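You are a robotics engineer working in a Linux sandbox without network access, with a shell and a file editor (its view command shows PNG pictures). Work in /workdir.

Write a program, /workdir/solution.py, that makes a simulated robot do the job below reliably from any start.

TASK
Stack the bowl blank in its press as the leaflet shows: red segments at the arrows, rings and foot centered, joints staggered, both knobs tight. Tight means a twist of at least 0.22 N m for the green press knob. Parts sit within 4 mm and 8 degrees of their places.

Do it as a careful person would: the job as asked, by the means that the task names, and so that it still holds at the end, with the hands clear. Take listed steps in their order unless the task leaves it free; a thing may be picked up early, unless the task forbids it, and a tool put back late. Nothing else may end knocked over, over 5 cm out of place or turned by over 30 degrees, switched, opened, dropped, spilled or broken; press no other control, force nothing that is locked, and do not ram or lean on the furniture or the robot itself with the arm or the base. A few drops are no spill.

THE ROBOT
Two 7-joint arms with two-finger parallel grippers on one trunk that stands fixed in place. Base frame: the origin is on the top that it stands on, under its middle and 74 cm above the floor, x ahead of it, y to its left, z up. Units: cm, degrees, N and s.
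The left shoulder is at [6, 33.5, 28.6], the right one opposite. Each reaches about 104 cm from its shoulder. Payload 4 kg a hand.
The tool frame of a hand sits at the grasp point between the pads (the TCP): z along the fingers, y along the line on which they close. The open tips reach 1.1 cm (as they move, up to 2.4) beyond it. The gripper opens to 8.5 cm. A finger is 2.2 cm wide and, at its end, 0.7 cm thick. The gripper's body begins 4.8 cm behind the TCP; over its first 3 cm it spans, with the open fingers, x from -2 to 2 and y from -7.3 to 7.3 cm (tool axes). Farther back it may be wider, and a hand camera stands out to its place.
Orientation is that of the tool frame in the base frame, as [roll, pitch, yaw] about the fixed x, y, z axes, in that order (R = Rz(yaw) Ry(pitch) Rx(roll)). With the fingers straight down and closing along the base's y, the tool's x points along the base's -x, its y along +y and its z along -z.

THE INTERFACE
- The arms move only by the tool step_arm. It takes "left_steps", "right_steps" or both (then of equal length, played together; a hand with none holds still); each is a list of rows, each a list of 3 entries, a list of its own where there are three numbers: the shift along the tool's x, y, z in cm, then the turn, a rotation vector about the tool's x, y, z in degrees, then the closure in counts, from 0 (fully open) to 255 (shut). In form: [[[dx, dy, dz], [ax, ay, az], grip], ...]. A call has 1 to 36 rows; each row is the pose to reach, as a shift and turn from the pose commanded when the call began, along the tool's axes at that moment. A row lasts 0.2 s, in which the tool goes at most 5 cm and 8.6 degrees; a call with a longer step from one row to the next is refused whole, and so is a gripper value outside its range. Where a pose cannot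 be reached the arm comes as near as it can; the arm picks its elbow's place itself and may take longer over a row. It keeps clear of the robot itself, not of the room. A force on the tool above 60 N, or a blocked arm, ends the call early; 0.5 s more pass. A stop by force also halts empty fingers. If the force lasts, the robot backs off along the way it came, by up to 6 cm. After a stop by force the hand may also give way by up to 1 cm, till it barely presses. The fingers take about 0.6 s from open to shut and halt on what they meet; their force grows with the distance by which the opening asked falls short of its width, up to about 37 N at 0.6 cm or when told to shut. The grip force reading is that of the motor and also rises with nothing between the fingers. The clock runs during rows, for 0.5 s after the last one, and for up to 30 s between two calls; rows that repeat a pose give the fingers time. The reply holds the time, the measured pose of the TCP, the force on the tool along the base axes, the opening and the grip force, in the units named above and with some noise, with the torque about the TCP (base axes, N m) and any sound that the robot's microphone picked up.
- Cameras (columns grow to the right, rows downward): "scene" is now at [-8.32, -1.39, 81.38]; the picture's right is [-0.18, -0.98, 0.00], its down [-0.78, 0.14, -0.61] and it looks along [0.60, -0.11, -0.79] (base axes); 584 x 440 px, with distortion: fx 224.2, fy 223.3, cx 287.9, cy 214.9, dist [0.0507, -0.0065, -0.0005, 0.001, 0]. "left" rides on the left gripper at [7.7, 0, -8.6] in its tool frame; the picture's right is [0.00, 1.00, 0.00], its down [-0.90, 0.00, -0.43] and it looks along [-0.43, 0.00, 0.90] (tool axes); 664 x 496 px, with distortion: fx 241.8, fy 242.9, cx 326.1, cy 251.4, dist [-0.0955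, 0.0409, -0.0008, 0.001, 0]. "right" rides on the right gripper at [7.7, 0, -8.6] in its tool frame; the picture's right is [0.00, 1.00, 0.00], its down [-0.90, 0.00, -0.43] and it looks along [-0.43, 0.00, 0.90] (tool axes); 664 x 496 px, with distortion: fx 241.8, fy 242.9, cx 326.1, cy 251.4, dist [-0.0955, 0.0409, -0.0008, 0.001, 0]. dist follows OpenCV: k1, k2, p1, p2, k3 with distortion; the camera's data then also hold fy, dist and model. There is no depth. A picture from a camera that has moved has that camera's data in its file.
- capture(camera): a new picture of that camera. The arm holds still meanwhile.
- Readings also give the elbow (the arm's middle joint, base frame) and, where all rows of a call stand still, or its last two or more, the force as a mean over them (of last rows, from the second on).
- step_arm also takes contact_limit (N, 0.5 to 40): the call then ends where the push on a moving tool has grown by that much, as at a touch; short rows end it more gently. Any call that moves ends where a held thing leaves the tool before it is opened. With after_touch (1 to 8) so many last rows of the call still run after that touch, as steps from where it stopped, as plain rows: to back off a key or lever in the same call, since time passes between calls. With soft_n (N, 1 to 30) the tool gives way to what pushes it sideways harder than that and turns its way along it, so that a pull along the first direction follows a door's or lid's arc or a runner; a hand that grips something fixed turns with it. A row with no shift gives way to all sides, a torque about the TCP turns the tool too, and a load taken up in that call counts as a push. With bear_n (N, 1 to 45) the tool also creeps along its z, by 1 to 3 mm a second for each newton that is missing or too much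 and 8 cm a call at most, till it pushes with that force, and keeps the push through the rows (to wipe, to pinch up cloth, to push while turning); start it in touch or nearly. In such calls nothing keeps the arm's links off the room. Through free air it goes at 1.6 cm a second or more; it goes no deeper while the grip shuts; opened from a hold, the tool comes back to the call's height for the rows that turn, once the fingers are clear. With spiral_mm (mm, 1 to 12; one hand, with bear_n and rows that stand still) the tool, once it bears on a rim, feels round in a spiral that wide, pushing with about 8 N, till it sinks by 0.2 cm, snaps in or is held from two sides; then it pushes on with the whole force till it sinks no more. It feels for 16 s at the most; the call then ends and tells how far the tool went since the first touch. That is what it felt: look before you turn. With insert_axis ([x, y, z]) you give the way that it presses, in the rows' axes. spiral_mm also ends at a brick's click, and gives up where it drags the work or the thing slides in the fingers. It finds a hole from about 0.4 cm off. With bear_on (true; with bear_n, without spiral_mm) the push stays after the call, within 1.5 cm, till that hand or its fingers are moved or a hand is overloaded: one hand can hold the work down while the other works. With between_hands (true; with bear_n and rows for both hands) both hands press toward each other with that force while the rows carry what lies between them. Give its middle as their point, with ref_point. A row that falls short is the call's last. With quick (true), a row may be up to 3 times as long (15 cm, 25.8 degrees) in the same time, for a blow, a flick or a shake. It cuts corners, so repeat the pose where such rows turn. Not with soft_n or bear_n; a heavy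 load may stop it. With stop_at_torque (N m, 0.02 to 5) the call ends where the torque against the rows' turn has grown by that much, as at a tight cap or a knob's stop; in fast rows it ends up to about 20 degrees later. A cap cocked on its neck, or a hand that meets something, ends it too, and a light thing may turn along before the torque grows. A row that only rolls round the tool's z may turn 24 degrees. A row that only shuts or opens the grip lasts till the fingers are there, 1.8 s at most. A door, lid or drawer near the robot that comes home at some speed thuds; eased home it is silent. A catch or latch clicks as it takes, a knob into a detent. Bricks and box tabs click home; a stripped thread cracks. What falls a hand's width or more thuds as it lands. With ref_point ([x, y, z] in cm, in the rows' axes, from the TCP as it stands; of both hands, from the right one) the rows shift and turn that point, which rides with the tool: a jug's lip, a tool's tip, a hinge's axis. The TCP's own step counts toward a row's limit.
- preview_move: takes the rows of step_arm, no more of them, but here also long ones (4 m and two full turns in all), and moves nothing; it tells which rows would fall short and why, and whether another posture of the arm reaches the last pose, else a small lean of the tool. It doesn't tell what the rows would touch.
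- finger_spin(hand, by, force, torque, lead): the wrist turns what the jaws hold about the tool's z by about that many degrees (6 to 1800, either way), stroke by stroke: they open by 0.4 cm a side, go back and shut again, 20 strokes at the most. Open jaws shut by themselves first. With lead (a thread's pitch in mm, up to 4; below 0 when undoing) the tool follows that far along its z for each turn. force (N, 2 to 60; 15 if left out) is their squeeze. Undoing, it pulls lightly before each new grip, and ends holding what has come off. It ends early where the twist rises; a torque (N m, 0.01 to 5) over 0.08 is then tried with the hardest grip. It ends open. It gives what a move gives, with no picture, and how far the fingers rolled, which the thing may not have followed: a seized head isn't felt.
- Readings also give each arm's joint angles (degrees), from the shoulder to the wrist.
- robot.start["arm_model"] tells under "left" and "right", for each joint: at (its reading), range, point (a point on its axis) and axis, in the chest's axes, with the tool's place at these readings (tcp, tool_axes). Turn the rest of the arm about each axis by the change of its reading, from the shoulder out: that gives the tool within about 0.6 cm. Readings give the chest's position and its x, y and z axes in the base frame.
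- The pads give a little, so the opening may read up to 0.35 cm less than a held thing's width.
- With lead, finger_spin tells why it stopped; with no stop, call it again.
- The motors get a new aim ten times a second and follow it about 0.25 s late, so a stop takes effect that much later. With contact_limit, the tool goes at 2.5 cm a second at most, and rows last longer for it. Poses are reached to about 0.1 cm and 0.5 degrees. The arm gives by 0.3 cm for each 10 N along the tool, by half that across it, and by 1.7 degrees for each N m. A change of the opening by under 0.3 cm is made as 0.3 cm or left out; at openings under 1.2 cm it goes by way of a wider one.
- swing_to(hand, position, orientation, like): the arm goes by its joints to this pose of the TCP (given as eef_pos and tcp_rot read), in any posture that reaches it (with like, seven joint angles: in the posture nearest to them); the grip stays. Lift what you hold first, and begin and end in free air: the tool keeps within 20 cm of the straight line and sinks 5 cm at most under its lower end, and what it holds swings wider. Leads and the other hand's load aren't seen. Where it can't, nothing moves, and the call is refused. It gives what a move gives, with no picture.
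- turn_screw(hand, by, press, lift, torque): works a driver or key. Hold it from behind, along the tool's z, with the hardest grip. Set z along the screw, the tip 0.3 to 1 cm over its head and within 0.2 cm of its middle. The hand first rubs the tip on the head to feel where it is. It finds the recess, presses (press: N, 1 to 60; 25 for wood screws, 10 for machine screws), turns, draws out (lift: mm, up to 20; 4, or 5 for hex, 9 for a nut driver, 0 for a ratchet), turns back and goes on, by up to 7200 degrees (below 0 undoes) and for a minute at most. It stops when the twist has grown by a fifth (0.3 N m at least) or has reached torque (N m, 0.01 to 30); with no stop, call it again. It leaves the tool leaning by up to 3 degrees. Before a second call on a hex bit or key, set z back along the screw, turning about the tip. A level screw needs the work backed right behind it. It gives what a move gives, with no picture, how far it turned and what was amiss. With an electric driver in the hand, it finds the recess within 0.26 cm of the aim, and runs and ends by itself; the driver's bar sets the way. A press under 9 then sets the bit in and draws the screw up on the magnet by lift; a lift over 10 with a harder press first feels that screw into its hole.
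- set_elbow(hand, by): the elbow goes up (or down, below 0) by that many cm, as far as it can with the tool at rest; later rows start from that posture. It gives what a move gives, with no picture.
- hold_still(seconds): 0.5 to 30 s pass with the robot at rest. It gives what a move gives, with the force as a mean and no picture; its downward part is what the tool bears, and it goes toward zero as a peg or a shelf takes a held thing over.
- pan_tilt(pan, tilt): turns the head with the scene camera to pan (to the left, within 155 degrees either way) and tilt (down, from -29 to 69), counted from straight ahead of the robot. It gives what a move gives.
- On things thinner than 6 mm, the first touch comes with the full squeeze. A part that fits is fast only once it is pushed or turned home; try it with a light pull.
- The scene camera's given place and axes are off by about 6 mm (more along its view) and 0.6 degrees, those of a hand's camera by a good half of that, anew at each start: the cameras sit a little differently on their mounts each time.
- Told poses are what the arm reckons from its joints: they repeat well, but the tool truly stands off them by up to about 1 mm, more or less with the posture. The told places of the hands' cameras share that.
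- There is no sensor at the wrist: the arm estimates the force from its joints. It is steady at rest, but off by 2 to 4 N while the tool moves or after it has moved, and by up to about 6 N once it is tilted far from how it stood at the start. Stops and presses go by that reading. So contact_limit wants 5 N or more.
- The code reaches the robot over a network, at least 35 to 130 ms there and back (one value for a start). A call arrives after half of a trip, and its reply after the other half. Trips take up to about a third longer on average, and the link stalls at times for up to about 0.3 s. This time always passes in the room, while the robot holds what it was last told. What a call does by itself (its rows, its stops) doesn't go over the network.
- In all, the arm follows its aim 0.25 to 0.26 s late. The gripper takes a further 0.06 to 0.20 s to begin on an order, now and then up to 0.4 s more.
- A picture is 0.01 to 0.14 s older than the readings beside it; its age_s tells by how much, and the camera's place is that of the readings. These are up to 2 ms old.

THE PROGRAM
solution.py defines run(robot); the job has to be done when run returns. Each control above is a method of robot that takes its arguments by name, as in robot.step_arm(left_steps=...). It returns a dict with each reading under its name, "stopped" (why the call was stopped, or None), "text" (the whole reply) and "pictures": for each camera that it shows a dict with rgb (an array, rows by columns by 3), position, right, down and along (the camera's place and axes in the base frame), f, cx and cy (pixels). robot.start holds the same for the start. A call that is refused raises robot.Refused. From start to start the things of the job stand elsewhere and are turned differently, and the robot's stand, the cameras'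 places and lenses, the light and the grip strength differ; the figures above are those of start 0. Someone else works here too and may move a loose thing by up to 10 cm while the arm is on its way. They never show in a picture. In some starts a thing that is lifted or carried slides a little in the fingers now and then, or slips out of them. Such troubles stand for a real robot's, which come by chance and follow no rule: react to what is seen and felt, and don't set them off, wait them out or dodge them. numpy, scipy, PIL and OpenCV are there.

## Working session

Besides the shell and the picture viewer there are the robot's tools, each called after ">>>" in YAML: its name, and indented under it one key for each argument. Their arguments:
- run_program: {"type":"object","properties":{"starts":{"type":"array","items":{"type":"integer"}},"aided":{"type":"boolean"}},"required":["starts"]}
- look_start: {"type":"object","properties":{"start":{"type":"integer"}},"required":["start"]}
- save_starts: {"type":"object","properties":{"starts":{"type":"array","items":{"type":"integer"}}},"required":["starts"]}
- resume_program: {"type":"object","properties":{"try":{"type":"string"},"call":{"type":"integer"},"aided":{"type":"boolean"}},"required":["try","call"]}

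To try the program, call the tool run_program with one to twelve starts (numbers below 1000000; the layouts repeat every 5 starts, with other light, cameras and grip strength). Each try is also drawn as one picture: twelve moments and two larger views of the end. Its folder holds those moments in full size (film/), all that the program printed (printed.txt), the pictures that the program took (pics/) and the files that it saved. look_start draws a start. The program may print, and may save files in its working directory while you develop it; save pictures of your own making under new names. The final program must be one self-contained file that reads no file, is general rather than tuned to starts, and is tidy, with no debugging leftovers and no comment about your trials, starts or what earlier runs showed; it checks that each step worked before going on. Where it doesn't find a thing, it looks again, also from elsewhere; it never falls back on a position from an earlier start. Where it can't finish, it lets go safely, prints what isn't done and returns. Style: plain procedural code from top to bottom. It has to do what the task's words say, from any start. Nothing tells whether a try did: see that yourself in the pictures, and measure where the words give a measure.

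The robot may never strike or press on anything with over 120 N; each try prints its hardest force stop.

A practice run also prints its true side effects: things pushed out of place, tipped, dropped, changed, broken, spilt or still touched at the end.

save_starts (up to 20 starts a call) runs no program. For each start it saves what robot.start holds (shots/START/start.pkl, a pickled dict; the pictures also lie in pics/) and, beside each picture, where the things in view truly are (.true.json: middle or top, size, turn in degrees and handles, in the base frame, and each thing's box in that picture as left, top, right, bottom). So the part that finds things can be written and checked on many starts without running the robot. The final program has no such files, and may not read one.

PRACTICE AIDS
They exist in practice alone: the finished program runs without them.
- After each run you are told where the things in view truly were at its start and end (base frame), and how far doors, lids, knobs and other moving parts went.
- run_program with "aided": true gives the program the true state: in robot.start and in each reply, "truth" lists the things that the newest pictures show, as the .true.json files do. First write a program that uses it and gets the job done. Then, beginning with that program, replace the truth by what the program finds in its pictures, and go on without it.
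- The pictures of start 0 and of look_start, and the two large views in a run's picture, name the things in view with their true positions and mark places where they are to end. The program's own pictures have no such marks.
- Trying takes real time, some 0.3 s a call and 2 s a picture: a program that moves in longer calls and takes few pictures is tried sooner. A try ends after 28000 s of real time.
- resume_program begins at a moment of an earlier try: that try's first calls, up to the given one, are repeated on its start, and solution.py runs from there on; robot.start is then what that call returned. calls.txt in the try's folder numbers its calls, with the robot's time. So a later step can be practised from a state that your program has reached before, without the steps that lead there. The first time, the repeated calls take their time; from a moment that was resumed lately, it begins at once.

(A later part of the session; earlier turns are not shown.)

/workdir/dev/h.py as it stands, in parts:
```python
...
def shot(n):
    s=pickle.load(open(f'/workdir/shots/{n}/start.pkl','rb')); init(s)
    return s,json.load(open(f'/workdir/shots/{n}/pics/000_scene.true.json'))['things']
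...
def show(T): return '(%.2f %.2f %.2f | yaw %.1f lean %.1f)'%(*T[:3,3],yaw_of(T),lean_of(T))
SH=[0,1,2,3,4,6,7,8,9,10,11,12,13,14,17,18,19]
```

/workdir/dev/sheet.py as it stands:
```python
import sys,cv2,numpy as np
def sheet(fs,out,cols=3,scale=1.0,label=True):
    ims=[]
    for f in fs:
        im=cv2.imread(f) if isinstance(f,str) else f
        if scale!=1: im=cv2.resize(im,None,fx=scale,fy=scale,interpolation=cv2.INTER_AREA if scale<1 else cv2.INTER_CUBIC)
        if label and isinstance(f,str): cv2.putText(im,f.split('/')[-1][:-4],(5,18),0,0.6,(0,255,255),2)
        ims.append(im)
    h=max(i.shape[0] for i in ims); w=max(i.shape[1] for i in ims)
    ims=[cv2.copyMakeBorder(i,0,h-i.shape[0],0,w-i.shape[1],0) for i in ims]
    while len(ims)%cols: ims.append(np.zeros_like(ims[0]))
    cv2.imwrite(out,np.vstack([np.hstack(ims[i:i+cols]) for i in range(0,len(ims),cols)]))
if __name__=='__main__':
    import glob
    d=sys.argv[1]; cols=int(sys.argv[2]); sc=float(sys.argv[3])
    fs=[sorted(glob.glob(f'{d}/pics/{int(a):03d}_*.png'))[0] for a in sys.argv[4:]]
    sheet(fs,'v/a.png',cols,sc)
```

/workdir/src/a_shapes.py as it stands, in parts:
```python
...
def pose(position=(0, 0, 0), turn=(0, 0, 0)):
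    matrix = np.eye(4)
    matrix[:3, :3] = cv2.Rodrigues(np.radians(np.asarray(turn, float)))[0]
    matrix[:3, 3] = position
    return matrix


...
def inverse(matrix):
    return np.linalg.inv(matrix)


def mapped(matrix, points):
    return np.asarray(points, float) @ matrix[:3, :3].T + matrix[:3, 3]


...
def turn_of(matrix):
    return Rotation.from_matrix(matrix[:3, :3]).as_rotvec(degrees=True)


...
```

```bash
cd /workdir; sed -n '/^\[25[6-9] /p;/^\[2[678][0-9] /p' runs/016_start6/log.txt | grep -vE "offset|look|press|preview" | cut -c1-290
```

```text
[256 437s] PLAN pale segment (13.35 -25.56 0.90 | yaw -49.2 lean 0.0) seat (-3.32 -5.74 2.10 | yaw -120.0 lean 0.0) ('right', -90, 30) cost 13.6 3.5
[257 444s]   move r [ 13.89 -25.1    8.24] h-139 err [ 0.03  0.13  0.07 -0.07  0.21  0.16] F [ 1.2 -0.2  0.6] w 3.89 j [  63.   30.   27.  140.  -15.   45. -161.] el 65.0   
[258 444s] pick pale segment (13.56 -25.61 0.91 | yaw -49.2 lean 0.0) 1.00 moved [ 0.21 -0.05  0.01]
[259 445s]   move r [ 14.1  -25.15   6.74] h-139 err [-0.01  0.06 -0.01  0.13  0.11  0.09] F [ 1.7 -2.3  0.3] w 3.89 j [  61.   33.   26.  140.  -17.   41. -159.] el 63.8   
[260 446s]   move r [ 14.1  -25.15   4.32] h-139 err [-0.02  0.05  0.1   0.13  0.11  0.09] F [1.8 0.  0.8] w 3.89 j [  59.   37.   23.  141.  -20.   36. -156.] el 61.91 {'contact_limit': 10}  
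[261 448s]   move r [ 14.09 -25.13   4.35] h-139 err [-0.    0.03  0.05  0.15  0.    0.06] F [ 1.8 -0.3  0.8] w 2.41 j [  59.   37.   23.  141.  -20.   36. -156.] el 61.91   
[262 452s]   move r [42.8  -2.92 21.  ] h-169 err [ 0.04 -0.06  0.19  0.02 -0.1  -0.17] F [ 0.6 -0.1 -1.7] w 2.41 j [  55.   57.   59.   59.  -44.  115. -176.] el 51.2   
[263 453s]   elbow right 5.29525254057647 [27.  -4.4 51.3] [ 0.03 -0.05  0.16] right hand out of reach, approached as far as the arm can: row 1
[264 453s] slide? 0.88 0.98
[264 453s] held pale segment (42.06 -3.19 17.78 | yaw -78.9 lean 0.2) 0.88 change [ 0.05 -0.11 -0.  ] [ 0.02  0.02 -0.06]
[265 455s]   move r [42.93 -2.82  8.29] h-169 err [ 0.02 -0.01  0.08  0.24 -0.2  -0.3 ] F [ 0.5  1.4 -0.7] w 2.41 j [  56.   66.   57.   67.  -49.  102. -171.] el 45.19   
[266 455s] held pale segment (42.17 -3.05 4.94 | yaw -79.0 lean 0.2) 0.90 change [ 0.02 -0.01 -0.  ] [-0.    0.01 -0.03]
[267 456s]   move r [43.02 -3.07  8.08] h-169 err [ 0.05  0.01  0.07  0.29 -0.08  0.19] F [ 0.  -0.7  0. ] w 2.41 j [  56.   66.   57.   67.  -48.  102. -171.] el 45.12   
[268 458s]   move r [43.02 -3.07  6.38] h-169 err [-0.01 -0.    0.04  0.21 -0.1   0.24] F [ 2.7 -2.2  0.8] w 2.41 j [  56.   68.   56.   68.  -49.  100. -170.] el 44.2 {'contact_limit': 7}  
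[269 458s]   move r [42.95 -2.72  6.38] h-169 err [ 0.02  0.03  0.1   0.21 -0.1   0.34] F [ 2.2 -1.1  0.7] w 2.41 j [  56.   68.   56.   67.  -49.  100. -171.] el 44.22   
[270 460s]   move r [42.95 -2.72  5.36] h-169 err [-0.02 -0.03  0.44  0.21 -0.1   0.24] F [ 1.5 -2.1  1.4] w 2.41 j [  56.   68.   56.   67.  -50.  100. -171.] el 43.8 {'contact_limit': 7} stopped in row 7 (right hand): the force on the tool changed by as much as was asked; the commanded p
[270 460s] lowered: gap 0.32
[270 460s] NOTE put failed pale segment (0, 0)
[271 462s]   move r [42.93 -2.75  8.28] h-168 err [-0.02  0.04  0.02  0.    0.    0.  ] F [ 0.6 -0.4 -2.5] w 2.41 j [  56.   66.   56.   67.  -48.  102. -171.] el 45.29   
[272 462s] held pale segment (42.13 -2.96 4.87 | yaw -78.5 lean 0.2) 0.98 change [ 0.02 -0.   -0.  ] [-0.    0.01  0.01]
[273 463s]   move r [43.03 -3.17  8.08] h-169 err [ 0.07  0.01 -0.02 -0.26  0.03 -0.27] F [-0.5 -0.3  0.5] w 2.41 j [  56.   66.   56.   67.  -48.  102. -172.] el 45.11   
[274 464s]   move r [43.03 -3.17  6.38] h-169 err [ 0.05  0.06 -0.   -0.26  0.03 -0.17] F [1.4 0.  1.2] w 2.41 j [  55.   68.   55.   67.  -49.  100. -171.] el 44.2 {'contact_limit': 7}  
[275 465s]   move r [42.96 -2.83  6.38] h-169 err [ 0.04  0.04 -0.02 -0.24 -0.07 -0.17] F [-0.4 -0.4  0.1] w 2.41 j [  56.   68.   55.   67.  -49.  100. -172.] el 44.1   
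[276 467s]   move r [42.96 -2.83  5.36] h-169 err [ 0.06  0.02  0.44 -0.26  0.03 -0.27] F [0.  0.3 1.3] w 2.41 j [  56.   68.   55.   67.  -49.  100. -172.] el 43.91 {'contact_limit': 7} stopped in row 7 (right hand): the force on the tool changed by as much as was asked; the commanded pos
[276 467s] lowered: gap 0.32
[276 467s] NOTE put failed pale segment (0.1, 0)
[277 468s]   move r [43.02 -2.81  8.28] h-169 err [ 0.01  0.    0.03  0.02 -0.1   0.1 ] F [ 0.5 -1.1 -0.9] w 2.41 j [  56.   66.   55.   66.  -48.  102. -172.] el 45.29   
[278 468s] slide? 0.86 0.98
[278 468s] NOTE slid pale segment 0.98 [0.34 0.04 0.32] [ -0.02 -16.12   0.09]
[278 468s] held pale segment (42.76 -2.95 4.69 | yaw -79.1 lean 16.1) 0.98 change [-0.04  0.53 -0.2 ] [16.12 -0.   -0.08]
[279 470s]   move r [43.42 -2.68  8.29] h-169 err [-0.17 -0.14 -0.11  1.11 -4.37  0.  ] F [-0.3 -0.9 -1.6] w 2.41 j [  49.   74.   56.   51.  -52.  117. -175.] el 39.51   right hand out of reach, approached as far as the arm can: row 2 (row 2: joint 6, 7 at its end (1 is at the shoulder); 
[280 470s] held pale segment (42.27 -3.06 4.69 | yaw -78.9 lean 4.5) 0.93 change [-0.    0.01 -0.  ] [-0.01 -0.   -0.14]
[281 470s]   move r [43.45 -2.69  8.28] h-168 err [-0.32 -0.23 -0.12  1.21 -3.94 -0.21] F [ 0.1 -0.9 -1.1] w 2.41 j [  49.   74.   56.   51.  -52.  118. -175.] el 39.4   right hand out of reach, approached as far as the arm can: row 1 (row 1: joint 6, 7 at its end (1 is at the shoulder); s
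[282 470s] slide? 0.83 0.97
[282 470s] NOTE slid pale segment 0.97 [ 0.3   0.03 -0.28] [-0.01 -3.82  0.05]
[282 470s] held pale segment (42.31 -3.10 5.03 | yaw -78.9 lean 7.8) 0.97 change [-0.03  0.22  0.34] [ 3.82 -0.01 -0.04]
[283 472s]   move r [43.42 -2.73  7.84] h-168 err [-0.3  -0.18  0.31  1.9  -7.72 -0.25] F [ 0.1 -0.9 -1. ] w 2.41 j [  49.   74.   56.   51.  -52.  118. -175.] el 39.4   right hand out of reach, approached as far as the arm can: row 1 (row 1: joint 6, 7 at its end (1 is at the shoulder); s
[284 472s] held pale segment (42.30 -3.09 5.02 | yaw -79.0 lean 7.9) 0.97 change [-0. -0.  0.] [ 0.01 -0.   -0.06]
[285 473s]   move r [43.42 -2.72  7.84] h-168 err [-0.39 -0.26  0.31  2.01 -7.21  0.24] F [ 3.  -0.7  0.2] w 2.41 j [  48.   74.   56.   51.  -52.  118. -175.] el 39.31   right hand out of reach, approached as far as the arm can: row 1 (row 1: joint 6, 7 at its end (1 is at the shoulder); 
[285 473s] NOTE set down pale segment
[286 473s]   move r [ 14.49 -24.77   7.88] h-139 err [ 28.41  21.65   1.32   3.73  -6.58 -29.42] F [0.1 0.1 0.1] w 2.41 j [  48.   73.   54.   51.  -50.  118. -175.] el 40.51   right hand out of reach, approached as far as the arm can: row 1 (row 1: joint 6, 7 at its end (1 is at the shoul
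[287 474s]   move r [ 14.49 -24.77   7.88] h-139 err [ 28.36  21.58   2.51   4.28  -6.98 -29.4 ] F [ 1.  -0.3 -2. ] w 2.41 j [  49.   71.   54.   52.  -49.  118. -175.] el 41.6   right hand out of reach, approached as far as the arm can: row 1 (row 1: joint 6, 7 at its end (1 is at the sho
[288 475s]   move r [ 14.49 -24.77   7.88] h-139 err [ 28.24  21.44   3.51   4.28  -6.98 -29.4 ] F [ 1.8 -1.3 -0.7] w 2.41 j [  48.   70.   52.   53.  -48.  118. -175.] el 42.69   right hand out of reach, approached as far as the arm can: row 1 (row 1: joint 6, 7 at its end (1 is at the sh
[289 476s]   move r [42.73 -3.33 11.39] h-168 err [ 0.03 -0.01  0.    0.   -0.    0.  ] F [ 1.6 -1.4 -1. ] w 3.82 j [  48.   70.   52.   52.  -48.  118. -175.] el 42.6   
```

```bash
cd /workdir/dev; cat > /tmp/a.py <<'E'
from h import *
s,t=shot(0)
for h in ('left','right'):
    m=s['arm_model'][h]
    for k,v in m.items(): print(h,k,np.array(v).round(2).tolist())
print([k for k in s['arm_model']], s['chest position'])
for n in SH:
    s,t=shot(n); print(n,np.round(s['chest position'],1), np.round(s['left_eef_pos']), np.round(s['right_eef_pos']), [(x['name'][:10],np.round(x.get('middle',x.get('top')),0).tolist()) for x in t if 'press' in x['name'] and 'knob' not in x['name'] or 'leaf' in x['name']])
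print(t[0])
print([x['name'] for x in t])
E
PYTHONPATH=. python3 /tmp/a.py
```

```text
Traceback (most recent call last):
  File "/tmp/a.py", line 1, in <module>
    from h import *
  File "/workdir/dev/h.py", line 3, in <module>
    import numpy as np, cv2
ModuleNotFoundError: No module named 'cv2'
```

```bash
cd /workdir/dev; echo $PYTHONPATH; cp /tmp/a.py ./a1.py; python3 a1.py
```

```text
left at [-0.89, 20.61, -40.53, 82.59, 13.33, 81.63, 140.27]
left range [[-175.0, 175.0], [-126.0, 126.0], [-175.0, 175.0], [2.0, 145.0], [-175.0, 175.0], [-117.0, 117.0], [-175.0, 175.0]]
left point [[6.0, 33.0, -12.83], [5.99, 33.54, 0.0], [13.39, 34.29, 19.7], [20.41, 33.91, 39.53], [35.88, 20.23, 36.67], [43.93, 13.52, 35.13], [43.93, 13.49, 18.39]]
left axis [[0.0, 0.0, -1.0], [-0.02, 1.0, 0.0], [0.35, 0.01, 0.94], [0.6, 0.77, -0.23], [0.76, -0.63, -0.14], [0.64, 0.77, -0.0], [0.0, -0.0, -1.0]]Traceback (most recent call last):
  File "/workdir/dev/a1.py", line 5, in <module>
    for k,v in m.items(): print(h,k,np.array(v).round(2).tolist())
                                    ~~~~~~~~~~~~~~~~~^^^
numpy._core._exceptions._UFuncOutputCastingError: Cannot cast ufunc 'multiply' output from dtype('float64') to dtype('bool') with casting rule 'same_kind'
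```

```bash
cd /workdir/dev; sed -i 's/np.array(v).round(2).tolist()/v/' a1.py; python3 a1.py
```

```text
left at [-0.89, 20.61, -40.53, 82.59, 13.33, 81.63, 140.27]
left range [[-175.0, 175.0], [-126.0, 126.0], [-175.0, 175.0], [2.0, 145.0], [-175.0, 175.0], [-117.0, 117.0], [-175.0, 175.0]]
left point [[6.0, 33.0, -12.83], [5.99, 33.54, 0.0], [13.39, 34.29, 19.7], [20.41, 33.91, 39.53], [35.88, 20.23, 36.67], [43.93, 13.52, 35.13], [43.93, 13.49, 18.39]]
left axis [[0.0, 0.0, -1.0], [-0.0154, 0.9999, 0.0], [0.3519, 0.0054, 0.936], [0.5965, 0.7693, -0.2287], [0.7607, -0.6328, -0.1446], [0.6395, 0.7688, -0.0005], [0.0004, -0.001, -1.0]]
left slides [False, False, False, False, False, False, False]
left tcp [43.93, 13.47, 4.18]
left tool_axes [[-1.0, 0.0004, -0.0004], [0.0004, 1.0, -0.001], [0.0004, -0.001, -1.0]]
right at [-22.78, 24.32, -31.78, 91.65, 13.57, 67.9, 168.11]
right range [[-175.0, 175.0], [-126.0, 126.0], [-175.0, 175.0], [2.0, 145.0], [-175.0, 175.0], [-117.0, 117.0], [-175.0, 175.0]]
right point [[6.0, -33.0, -12.83], [5.79, -33.5, 0.0], [13.53, -37.44, 19.18], [21.45, -40.17, 38.49], [40.28, -35.59, 30.78], [49.88, -33.56, 26.8], [49.88, -33.55, 10.06]]
right axis [[0.0, 0.0, 1.0], [0.3872, 0.922, 0.0], [-0.3796, 0.1594, -0.9113], [-0.1134, 0.9696, 0.2169], [-0.9069, -0.1902, 0.3761], [-0.2055, 0.9787, -0.0006], [-0.0003, 0.0005, 1.0]]
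right slides [False, False, False, False, False, False, False]
right tcp [49.88, -33.56, -4.15]
right tool_axes [[-1.0, 0.0005, -0.0003], [0.0005, 1.0, -0.0005], [0.0003, -0.0005, -1.0]]
['left', 'right'] [-0.02, -0.0, 28.59]AttributeError: 'NoneType' object has no attribute 'rint'

The above exception was the direct cause of the following exception:

Traceback (most recent call last):
  File "/workdir/dev/a1.py", line 8, in <module>
    s,t=shot(n); print(n,np.round(s['chest position'],1), np.round(s['left_eef_pos']), np.round(s['right_eef_pos']), [(x['name'][:10],np.round(x.get('middle',x.get('top')),0).tolist()) for x in t if 'press' in x['name'] and 'knob' not in x['name'] or 'leaf' in x['name']])
                                                                                                                                      ~~~~~~~~^^^^^^^^^^^^^^^^^^^^^^^^^^^^^^^^
TypeError: loop of ufunc does not support argument 0 of type NoneType which has no callable rint method
```

```bash
cd /workdir/dev; cat > kin.py <<'E'
from h import *
s,t=shot(0)
def chain(hand,q):
    m=s['arm_model'][hand]; T=np.eye(4); pts=[]; axs=[]
    for p,a,d in zip(np.array(m['point'])+s['chest position'],np.array(m['axis']),q-np.array(m['at'])):
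        pts.append(mapped(T,p)); axs.append(T[:3,:3]@a)
        T=T@pose(p,a*d)@pose(-p)
    tool=pose(np.array(m['tcp'])+s['chest position']); tool[:3,:3]=np.array(m['tool_axes']).T
    return T@tool,np.array(pts),np.array(axs)
def step(hand,q,goal,W=np.ones(7)):
    for _ in range(3):
        T,p,a=chain(hand,q)
        J=np.vstack([np.cross(a,T[:3,3]-p).T*np.pi/180,a.T])
        e=np.r_[goal[:3,3]-T[:3,3],turn_of(goal@inverse(T))]
        q=q+W*np.linalg.lstsq(J*W,e,rcond=None)[0]
    return q
if __name__=='__main__':
  for q0,roll,q1 in [([56,39,49,92,-32,64,-60],160,[31,32,7,92,-4,56,76]),([31,32,7,92,-4,56,76],-180,[60,42,56,93,-37,66,-76]),([23,32,-6,91,4,56,49],-120,[43,33,25,92,-16,58,-54])]:
    q=np.array(q0,float); T=chain('left',q)[0]; print(show(T))
    for a in np.linspace(0,roll,30): q=step('left',q,T@pose(turn=(0,0,a)))
    print(q.round(),q1)
E
python3 kin.py
```

```text
(49.66 11.10 15.91 | yaw 61.1 lean 179.9)
[31. 32.  7. 91. -5. 57. 77.] [31, 32, 7, 92, -4, 56, 76]
(49.50 11.42 15.79 | yaw -98.8 lean 179.5)
[ 59.  40.  54.  93. -35.  65. -77.] [60, 42, 56, 93, -37, 66, -76]
(49.81 10.70 16.37 | yaw -79.3 lean 178.8)
[ 43.  33.  25.  92. -16.  58. -54.] [43, 33, 25, 92, -16, 58, -54]
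```

```bash
cd /workdir; grep -E "move [lr]|elbow|PLAN|swing" runs/016_start1/log.txt | sed -n '1,110p' | sed -E 's/err \[[^]]*\] F \[[^]]*\]//' | cut -c1-150 | awk '/PLAN|elbow|swing/ || / 21\. *\]/ || /32\. *\]/ || /18\. *\]/ {print; next} {if (p ~ /PLAN/) print} {p=$0}' ; grep -A1 PLAN runs/016_start1/log.txt | grep move | sed -E 's/err \[[^]]*\] F \[[^]]*\]//' | cut -c1-150
```

```text
[1 8s]   move r [ 50.69 -45.43  32.  ] h-15  w 8.51 j [-23.  22. -12.  77.   4.  81.  -3.] el 67.59   
[2 10s]   move l [40.53  3.24 18.  ] h-151  w 8.51 j [ 31.  28. -15.  95.   8.  58. 103.] el 65.7   
[4 13s]   move l [40.53  3.24 18.  ] h-81  w 8.51 j [ 10.  21. -17. 118. -39.  30.  88.] el 67.89   
[6 17s]   move l [40.53  3.24 18.  ] h-1  w 8.51 j [ 65.  30.  37.  97. -20.  60. -21.] el 64.79   
[8 20s]   move l [40.53  3.24 18.  ] h69  w 8.51 j [ 90.  52.  65.  85. -17.  75. -97.] el 54.31   
[9 22s]   elbow left 6.986801405379737 [13.    5.79 59.9 ] [ 0.03  0.03 -0.01] 
[11 28s]   move l [51.2 45.5 32. ] h15  w 8.51 j [  4.  23.  30.  77. -11.  82.  11.] el 67.1   
[12 33s]   move r [40.8   3.52 18.  ] h-64  w 8.51 j [  38.   34.  -13.   85.    8.   62. -116.] el 63.71   
[14 36s]   move r [40.8   3.52 18.  ] h6  w 8.51 j [ 51.  26. -14. 110.  52.  40. -96.] el 66.58   
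[16 40s]   move r [40.8   3.52 18.  ] h86  w 8.51 j [ 18.  43. -52.  85.  35.  69.  12.] el 59.7   
[18 43s]   move r [40.8   3.52 18.  ] h156  w 8.51 j [  3.  67. -78.  70.  34.  86.  88.] el 45.7   
[19 46s]   elbow right 12.546108642771841 [ 36.19 -24.89  56.81] [-0.03 -0.03  0.  ] 
[27 91s]   move r [ 50.69 -45.43  32.  ] h-15  w 8.51 j [-10.  21.   9.  78.  -3.  82.   4.] el 67.69   
[28 91s] PLAN red segment (22.77 -25.61 0.90 | yaw 135.3 lean 0.0) seat (-5.74 3.31 2.10 | yaw 150.0 lean 0.0) ('left', 90, 30) cost 0.8 1.6
[35 110s]   move l [34.22  2.84 21.  ] h-78  w 2.4 j [ 26.  10.  -5. 126. -44.  31.  83.] el 70.09   
[44 117s] PLAN red segment (27.71 -11.50 0.90 | yaw 136.1 lean 0.0) seat (5.74 3.31 2.10 | yaw 30.0 lean 0.0) ('left', -90, 20) cost 0.2 0.1
[46 126s]   elbow left 5.7632931242822 [ 5.8   1.21 56.09] [0.03 0.02 0.  ] 
[51 134s]   move l [42.48  9.93 21.  ] h-18  w 2.4 j [ 50.  11.  16. 118.   4.  32. -19.] el 69.81   
[55 136s]   move l [42.43  9.92  6.42] h-18  w 2.4 j [ 45.  31.  11. 128.   1.   2. -18.] el 64.69   
[56 138s]   move l [42.43  9.92  5.4 ] h-18  w 2.4 j [ 45.  32.  11. 128.   0.   1. -18.] el 64.09 {'contact_limit': 7}  
[57 140s]   move l [42.43  9.92  5.4 ] h-18  w 3.28 j [ 45.  32.  11. 128.   0.   1. -18.] el 64.0   
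[58 141s]   move l [42.43  9.92  9.82] h-18  w 3.32 j [ 46.  26.  13. 127.   1.   9. -18.] el 66.51   
[60 141s] PLAN red segment (32.27 -25.43 0.90 | yaw -47.2 lean 0.0) seat (-0.00 -6.63 2.10 | yaw -90.0 lean 0.0) ('left', -90, 30) cost 0.4 0.2
[66 154s]   move l [45.68 -1.02 21.  ] h-138  w 2.4 j [  2.  50. -49.  72.   6.  75.  97.] el 55.99   
[86 171s]   move l [51.2 45.5 32. ] h15  w 3.32 j [-14.  22.   4.  76.  -2.  82.   2.] el 67.59   
[87 171s] PLAN dark segment (27.46 -30.30 0.90 | yaw 131.4 lean 0.0) seat (5.74 -3.32 2.10 | yaw -30.0 lean 0.0) ('right', 90, 30) cost 2.6 0.2
[94 193s]   move r [47.44  4.19 21.  ] h102  w 2.4 j [-10.  57. -78.  86.  38.  57.  38.] el 52.01   
[95 196s]   elbow right 11.653107296540782 [ 31.01 -30.99  62.41] [-0.1  -0.01  0.07] 
[104 211s]   move r [ 50.69 -45.43  32.  ] h-15  w 3.28 j [-12.  21.   6.  78.  -2.  81.   3.] el 67.72   
[105 211s] PLAN dark segment (32.40 -16.20 0.90 | yaw 138.2 lean 0.0) seat (-5.74 -3.32 2.10 | yaw -150.0 lean 0.0) ('left', 90, 0) cost 0.3 0.1
[112 228s]   move l [38.74 -2.84 21.  ] h-18  w 2.4 j [ 44.  29.  -6.  87.   3.  64. -32.] el 65.39   
[121 237s] PLAN dark segment (18.13 -20.89 0.90 | yaw 138.3 lean 0.0) seat (0.00 6.63 2.10 | yaw 90.0 lean 0.0) ('left', -90, 10) cost 0.1 0.1
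[127 249s]   move l [36.27  8.34 21.  ] h42  w 2.4 j [ 60.  17.  16. 107.   6.  56. -89.] el 68.81   
[136 261s]   move l [51.2 45.5 32. ] h15  w 3.28 j [ 1. 22. 25. 77. -9. 82.  9.] el 67.41   
[137 261s] PLAN pale segment (22.86 -35.01 0.90 | yaw -42.5 lean 0.0) seat (-6.63 0.00 2.10 | yaw 180.0 lean 0.0) ('right', -90, 40) cost 2.2 2.9
[143 282s]   move r [36.5  -1.64 21.  ] h57  w 2.4 j [ -10.   15.  -54.  135.  162.    2. -143.] el 69.29   
[144 284s]   move r [36.5  -1.64 21.  ] h132  w 2.4 j [ -4.  38. -39.  96. 162. -63. -69.] el 61.8   
[157 295s] PLAN pale segment (18.06 -30.27 0.90 | yaw -41.2 lean 0.0) seat (6.63 -0.00 2.10 | yaw -0.0 lean 0.0) ('right', -90, 40) cost 6.6 3.3
[159 303s]   elbow right 5.935422355454698 [ 21.   -10.89  61.1 ] [ 0.04  0.02 -0.02] 
[29 99s]   move l [31.65 -3.92 23.6 ] h-135  w 3.85 j [ 21.  27. -20.  95. -23.  64. 106.] el 66.19   
[45 124s]   move l [ 27.4  -11.82   8.25] h46  w 3.87 j [103.  56.  54.  85. -26.  64. -96.] el 51.59   
[61 148s]   move l [ 32.79 -24.95   8.24] h-137  w 3.81 j [ 32.  63. -43.  67.   9.  54.  78.] el 48.08   
[88 178s]   move r [ 27.99 -29.83   8.24] h-139  w 3.81 j [  42.   36.   28.  123.   -3.   52. -150.] el 62.7   
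[106 219s]   move l [ 32.4 -16.2  16. ] h-132  w 3.81 j [ 46.  45. -30.  74.  23.  68.  54.] el 58.7   
[122 242s]   move l [ 17.99 -21.04   8.17] h48  w 3.81 j [  87.   50.   11.   73.   -0.   64. -128.] el 55.41   
[138 268s]   move r [ 23.51 -34.3    8.16] h-133  w 3.81 j [  40.   38.   23.  128.    6.   51. -154.] el 61.31   
[158 301s]   move r [ 18.69 -29.55   8.16] h-131  w 3.87 j [ 73.  48.  54. 132. 160. -56.  50.] el 56.4   
[187 351s]   move l [26.41 -1.6  24.  ] h-139  w 3.81 j [  8.  25. -42. 103. -15.  60. 100.] el 66.8   
[205 382s]   move l [ 27.99 -20.58   8.25] h-137  w 3.81 j [ 42.  51. -28.  82.   2.  46.  76.] el 55.42   
[231 409s]   move l [ 37.02 -20.84   8.01] h48  w 3.81 j [ 76.  58.  38.  63. -34.  69. -89.] el 50.7   
[248 434s]   move l [ 23.29 -15.9    8.25] h-135  w 3.81 j [ 49.  42. -16.  97. -15.  38.  86.] el 60.2   
[265 456s]   move l [62.18 16.11  7.76] h-104  w 4.0 j [ 11.  50.  -0.  73. -12.  58.  98.] el 55.49   
[280 476s]   move l [52.57 28.37  7.73] h-125  w 4.44 j [ -1.  41.  -2.  94.  -9.  51. 130.] el 60.39   
[295 495s]   move l [20.05 -6.54  8.57] h-147  w 5.83 j [ 51.  34. -18. 111.  -0.  36.  82.] el 63.71   
[310 514s]   move l [72.01 29.84  8.16] h-44  w 4.93 j [ -5.  50.   3.  78. -34.  40.  74.] el 55.68   
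[335 556s]   move l [  7.66 -19.     8.7 ] h44  w 5.24 j [ 107.   44.   32.   89.  -27.   54. -110.] el 58.31   
[429 714s]   move l [ 13.06 -13.48   8.7 ] h165  w 5.17 j [ 74.  38. -11.  99.  10.  45. 105.] el 61.9   
```

```bash
cd /workdir; grep capture runs/016_start6/calls.txt | awk '{print $1}' | tr '\n' ' '; echo; ls runs/016_start6/pics | grep png | tr '\n' ' '; cat dev/sheet.py dev/cam.py
```

```text
3 5 7 10 13 15 17 20 24 26 31 34 36 40 45 47 52 56 61 63 68 71 76 78 83 98 105 107 112 117 122 124 129 132 137 139 144 148 154 156 162 168 170 177 182 188 190 197 208 212 214 217 219 222 227 229 236 258 264 266 272 278 280 282 284 323 325 328 333 335 339 345 351 358 382 387 389 396 400 405 407 414 417 422 424 429 432 437 439 444 447 452 454 459 462 464 467 469 472 477 479 484 487 489 492 497 499 506 547 573 582 588 590 597 638 664 670 676 
000_left.png 000_right.png 000_scene.png 004_left.png 007_left.png 009_left.png 013_left.png 017_right.png 020_right.png 022_right.png 026_right.png 031_right.png 034_right.png 041_left.png 045_left.png 047_left.png 052_left.png 058_left.png 061_left.png 066_left.png 071_left.png 077_left.png 079_left.png 084_left.png 088_left.png 093_left.png 096_left.png 101_left.png 117_right.png 126_right.png 128_right.png 133_right.png 139_left.png 145_left.png 147_left.png 153_left.png 156_left.png 161_left.png 164_left.png 169_left.png 174_right.png 181_right.png 183_right.png 189_right.png 196_right.png 198_right.png 205_right.png 211_right.png 217_right.png 219_right.png 227_right.png 240_left.png 244_left.png 246_left.png 249_left.png 251_left.png 254_left.png 260_left.png 262_left.png 269_left.png 292_right.png 299_right.png 301_right.png 307_right.png 313_right.png 315_right.png 317_right.png 319_right.png 359_left.png 361_left.png 365_left.png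 370_left.png 372_left.png 376_left.png 382_left.png 389_left.png 396_left.png 420_right.png 426_right.png 428_right.png 435_right.png 439_left.png 444_left.png 447_left.png 454_left.png 457_left.png 462_left.png 464_left.png 469_left.png 472_left.png 478_left.png 480_left.png 485_left.png 488_left.png 493_left.png 495_left.png 501_left.png 504_left.png 506_left.png 509_left.png 511_left.png 514_left.png 520_left.png 522_left.png 527_left.png 530_left.png 532_left.png 535_left.png 540_left.png 542_left.png 550_left.png 593_left.png 620_left.png 629_left.png 635_left.png 637_left.png 644_left.png 687_left.png 714_left.png 720_left.png 726_left.png import sys,cv2,numpy as np
def sheet(fs,out,cols=3,scale=1.0,label=True):
    ims=[]
    for f in fs:
        im=cv2.imread(f) if isinstance(f,str) else f
        if scale!=1: im=cv2.resize(im,None,fx=scale,fy=scale,interpolation=cv2.INTER_AREA if scale<1 else cv2.INTER_CUBIC)
        if label and isinstance(f,str): cv2.putText(im,f.split('/')[-1][:-4],(5,18),0,0.6,(0,255,255),2)
        ims.append(im)
    h=max(i.shape[0] for i in ims); w=max(i.shape[1] for i in ims)
    ims=[cv2.copyMakeBorder(i,0,h-i.shape[0],0,w-i.shape[1],0) for i in ims]
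    while len(ims)%cols: ims.append(np.zeros_like(ims[0]))
    cv2.imwrite(out,np.vstack([np.hstack(ims[i:i+cols]) for i in range(0,len(ims),cols)]))
if __name__=='__main__':
    import glob
    d=sys.argv[1]; cols=int(sys.argv[2]); sc=float(sys.argv[3])
    fs=[sorted(glob.glob(f'{d}/pics/{int(a):03d}_*.png'))[0] for a in sys.argv[4:]]
    sheet(fs,'v/a.png',cols,sc)
import numpy as np, cv2, json
def load(path):
    p=json.load(open(path.replace('.png','.json')))
    p['rgb']=cv2.cvtColor(cv2.imread(path),cv2.COLOR_BGR2RGB)
    for k in ('position','right','down','along','dist'): p[k]=np.array(p[k],float)
    return p
def K(p): return np.array([[p['f'],0,p['cx']],[0,p.get('fy',p['f']),p['cy']],[0,0,1]])
def Rc(p): return np.array([p['right'],p['down'],p['along']])
def proj(p,X):
    X=np.asarray(X,float); c=(X.reshape(-1,3)-p['position'])@Rc(p).T
    x=c[:,0]/c[:,2]; y=c[:,1]/c[:,2]; r2=x*x+y*y
    k1,k2,p1,p2,k3=p['dist']
    g=1+k1*r2+k2*r2*r2+k3*r2**3
    u=x*g+2*p1*x*y+p2*(r2+2*x*x); v=y*g+p1*(r2+2*y*y)+2*p2*x*y
    return np.stack([p['f']*u+p['cx'],p['fy']*v+p['cy']],-1).reshape(X.shape[:-1]+(2,))
def ray(p,uv):
    uv=np.asarray(uv,float).reshape(-1,1,2)
    n=cv2.undistortPointsIter(uv,K(p),p['dist'],None,None,(3,50,1e-9)).reshape(-1,2)
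    d=np.c_[n,np.ones(len(n))]@Rc(p)
    return d
def back(p,uv,z):
    d=ray(p,uv); t=(z-p['position'][2])/d[:,2]
    return p['position']+d*t[:,None]
def tri(ps,uvs):
    A=np.zeros((3,3));b=np.zeros(3)
    for p,uv in zip(ps,uvs):
        d=ray(p,uv)[0]; d/=np.linalg.norm(d); M=np.eye(3)-np.outer(d,d); A+=M; b+=M@p['position']
    return np.linalg.solve(A,b)
def ortho(p,c,half,z,res=0.05,yaw=0):
    # image right = direction yaw, image up = yaw+90
    if np.isscalar(half): half=(half,half)
    a=np.radians(yaw); u=np.array([np.cos(a),np.sin(a)]); v=np.array([-np.sin(a),np.cos(a)])
    xs=np.arange(-half[0],half[0]+1e-9,res); ys=np.arange(half[1],-half[1]-1e-9,-res)
    G=np.asarray(c[:2])+xs[None,:,None]*u+ys[:,None,None]*v
    X=np.concatenate([G,np.full(G.shape[:2]+(1,),float(z))],-1)
    uv=proj(p,X).astype(np.float32)
    bad=((X-p['position'])@p['along'])<1
    uv[bad]=-10
    return cv2.remap(p['rgb'],uv[...,0],uv[...,1],cv2.INTER_CUBIC)
def save(name,rgb): cv2.imwrite(name,cv2.cvtColor(rgb,cv2.COLOR_RGB2BGR))
```

```bash
cd /workdir; cat > dev/crop.py <<'E'
import sys,glob,cv2
from sheet import sheet
d=sys.argv[1]; x0,y0,x1,y1=map(int,sys.argv[2].split(',')); sc=float(sys.argv[3]); cols=int(sys.argv[4]); ims=[]
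for a in sys.argv[5:]:
    f=sorted(glob.glob(f'{d}/pics/{int(a):03d}_*.png'))[0]
    im=cv2.resize(cv2.imread(f)[y0:y1,x0:x1],None,fx=sc,fy=sc,interpolation=cv2.INTER_CUBIC); cv2.putText(im,a,(5,18),0,0.6,(0,255,255),2); ims.append(im)
sheet(ims,'v/a.png',cols)
E
python3 dev/crop.py runs/016_start6 226,200,426,380 2 3 299 301 307 313 315 319
```

```text
(no output)
```

View /workdir/v/a.png

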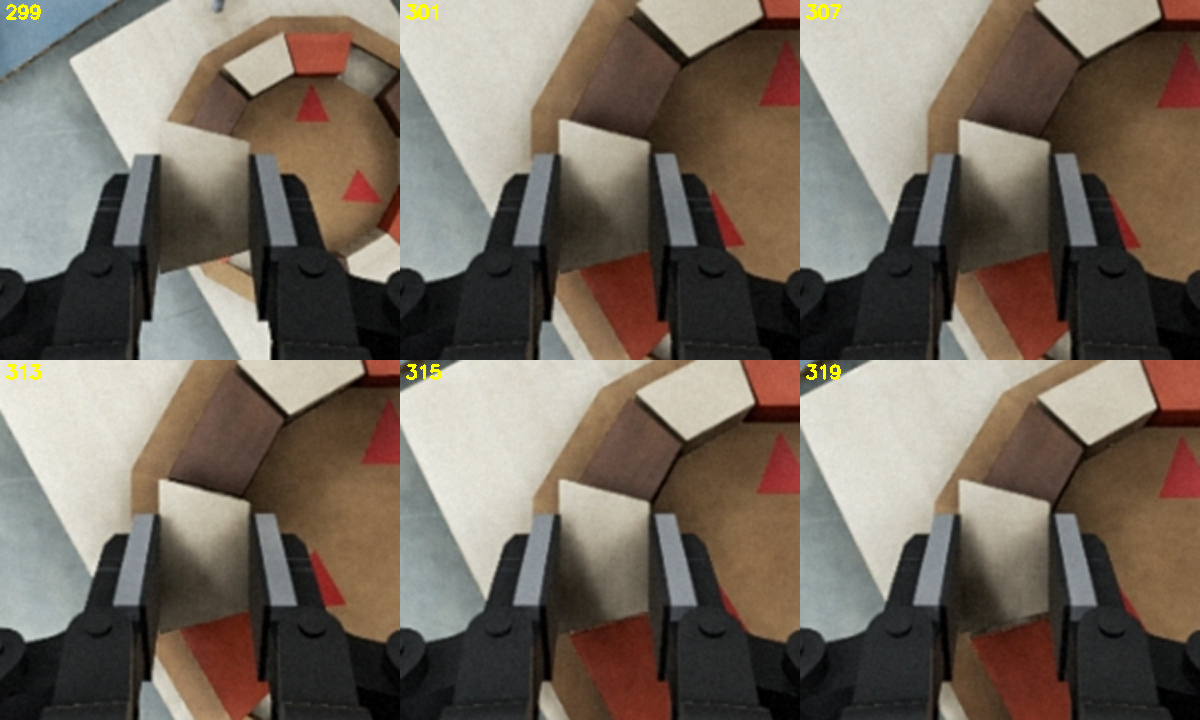

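```bash
cd /workdir; sed -n '/^\[2[678][0-9] /p' runs/016_start6/log.txt | grep -E "press" | cut -c1-200; cat runs/016_start*/log.txt | grep -E "\] press \(" | sed -E 's/.*press \(([^ ]+) ([^ ]+) ([^ ]+) .*\) ([0-9.]+)/\3 \4/' > /tmp/pz.txt; python3 -c "
import numpy as np
a=np.loadtxt('/tmp/pz.txt'); print(len(a), np.percentile(a[:,0],[0,2,10,50,90,98,100]), np.percentile(a[:,1],[0,2,10,50,90]))"; grep -h calibrated runs/016_start*/log.txt | cut -c1-200
```

```text
[264 453s] press (40.85 3.46 -0.04 | yaw 41.3 lean 0.1) 0.97
[266 455s] press (40.87 3.53 -0.07 | yaw 41.3 lean 0.2) 0.99
[272 462s] press (40.86 3.51 -0.06 | yaw 41.2 lean 0.1) 1.00
[278 468s] press (40.88 3.50 -0.02 | yaw 41.3 lean 0.2) 1.00
[280 470s] press (40.91 3.48 -0.04 | yaw 41.3 lean 0.2) 0.99
[282 470s] press (40.89 3.48 -0.06 | yaw 41.3 lean 0.2) 0.93
[284 472s] press (40.88 3.49 -0.06 | yaw 41.3 lean 0.2) 1.00
354 [-0.1  -0.07 -0.05 -0.01  0.05  0.08  0.18] [0.63  0.7   0.833 0.97  1.   ]
[10 22s] calibrated left (40.80 3.52 -0.01 | yaw 41.5 lean 0.0) 0.9802176063303659 [ 0.23 -0.32  0.84] [-0.17  0.03  0.17]
[20 46s] calibrated right (40.85 3.48 -0.03 | yaw 41.6 lean 0.0) 0.9834881320949432 [ 0.19  0.2  -0.78] [0.45 0.24 0.27]
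[10 22s] calibrated left (43.51 1.54 -0.02 | yaw 43.4 lean 0.0) 0.9886714727085479 [-0.08 -0.05 -0.72] [-0.07  0.09  0.01]
[20 46s] calibrated right (43.53 1.64 -0.03 | yaw 43.6 lean 0.0) 0.9949596774193549 [-0.04 -0.15 -0.14] [ 0.01 -0.26  0.35]
[10 21s] calibrated left (42.71 3.16 -0.00 | yaw 40.3 lean 0.0) 0.9847715736040609 [-0.23  0.35  0.08] [ 0.15 -0.01  0.25]
[19 41s] calibrated right (42.71 3.25 -0.02 | yaw 40.5 lean 0.0) 0.9877175025588536 [ 0.03  0.29 -0.12] [ 0.1  -0.04 -0.36]
[9 20s] calibrated left (42.77 3.48 -0.01 | yaw 42.7 lean 0.0) 0.9918781725888325 [-0.19 -0.32 -0.56] [ 0.28 -0.24  0.02]
[19 44s] calibrated right (42.78 3.56 -0.02 | yaw 42.5 lean 0.0) 0.9959225280326198 [-0.32  0.48  0.23] [-0.12  0.22  0.16]
[10 21s] calibrated left (40.90 3.52 -0.02 | yaw 41.2 lean 0.0) 0.9888438133874239 [-0.03 -0.23 -0.17] [ 0.02 -0.08  0.39]
[20 43s] calibrated right (40.76 3.46 -0.03 | yaw 41.3 lean 0.0) 0.9918450560652395 [-0.    0.   -0.11] [-0.24 -0.41  0.35]
[9 20s] calibrated left (43.56 1.54 -0.03 | yaw 43.5 lean 0.0) 0.994824016563147 [-0.19  0.17 -0.64] [ 0.08  0.19 -0.43]
[19 43s] calibrated right (43.58 1.61 -0.03 | yaw 43.5 lean 0.0) 0.9938775510204082 [ 0.09 -0.3  -0.8 ] [-0.44 -0.11 -0.33]
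```

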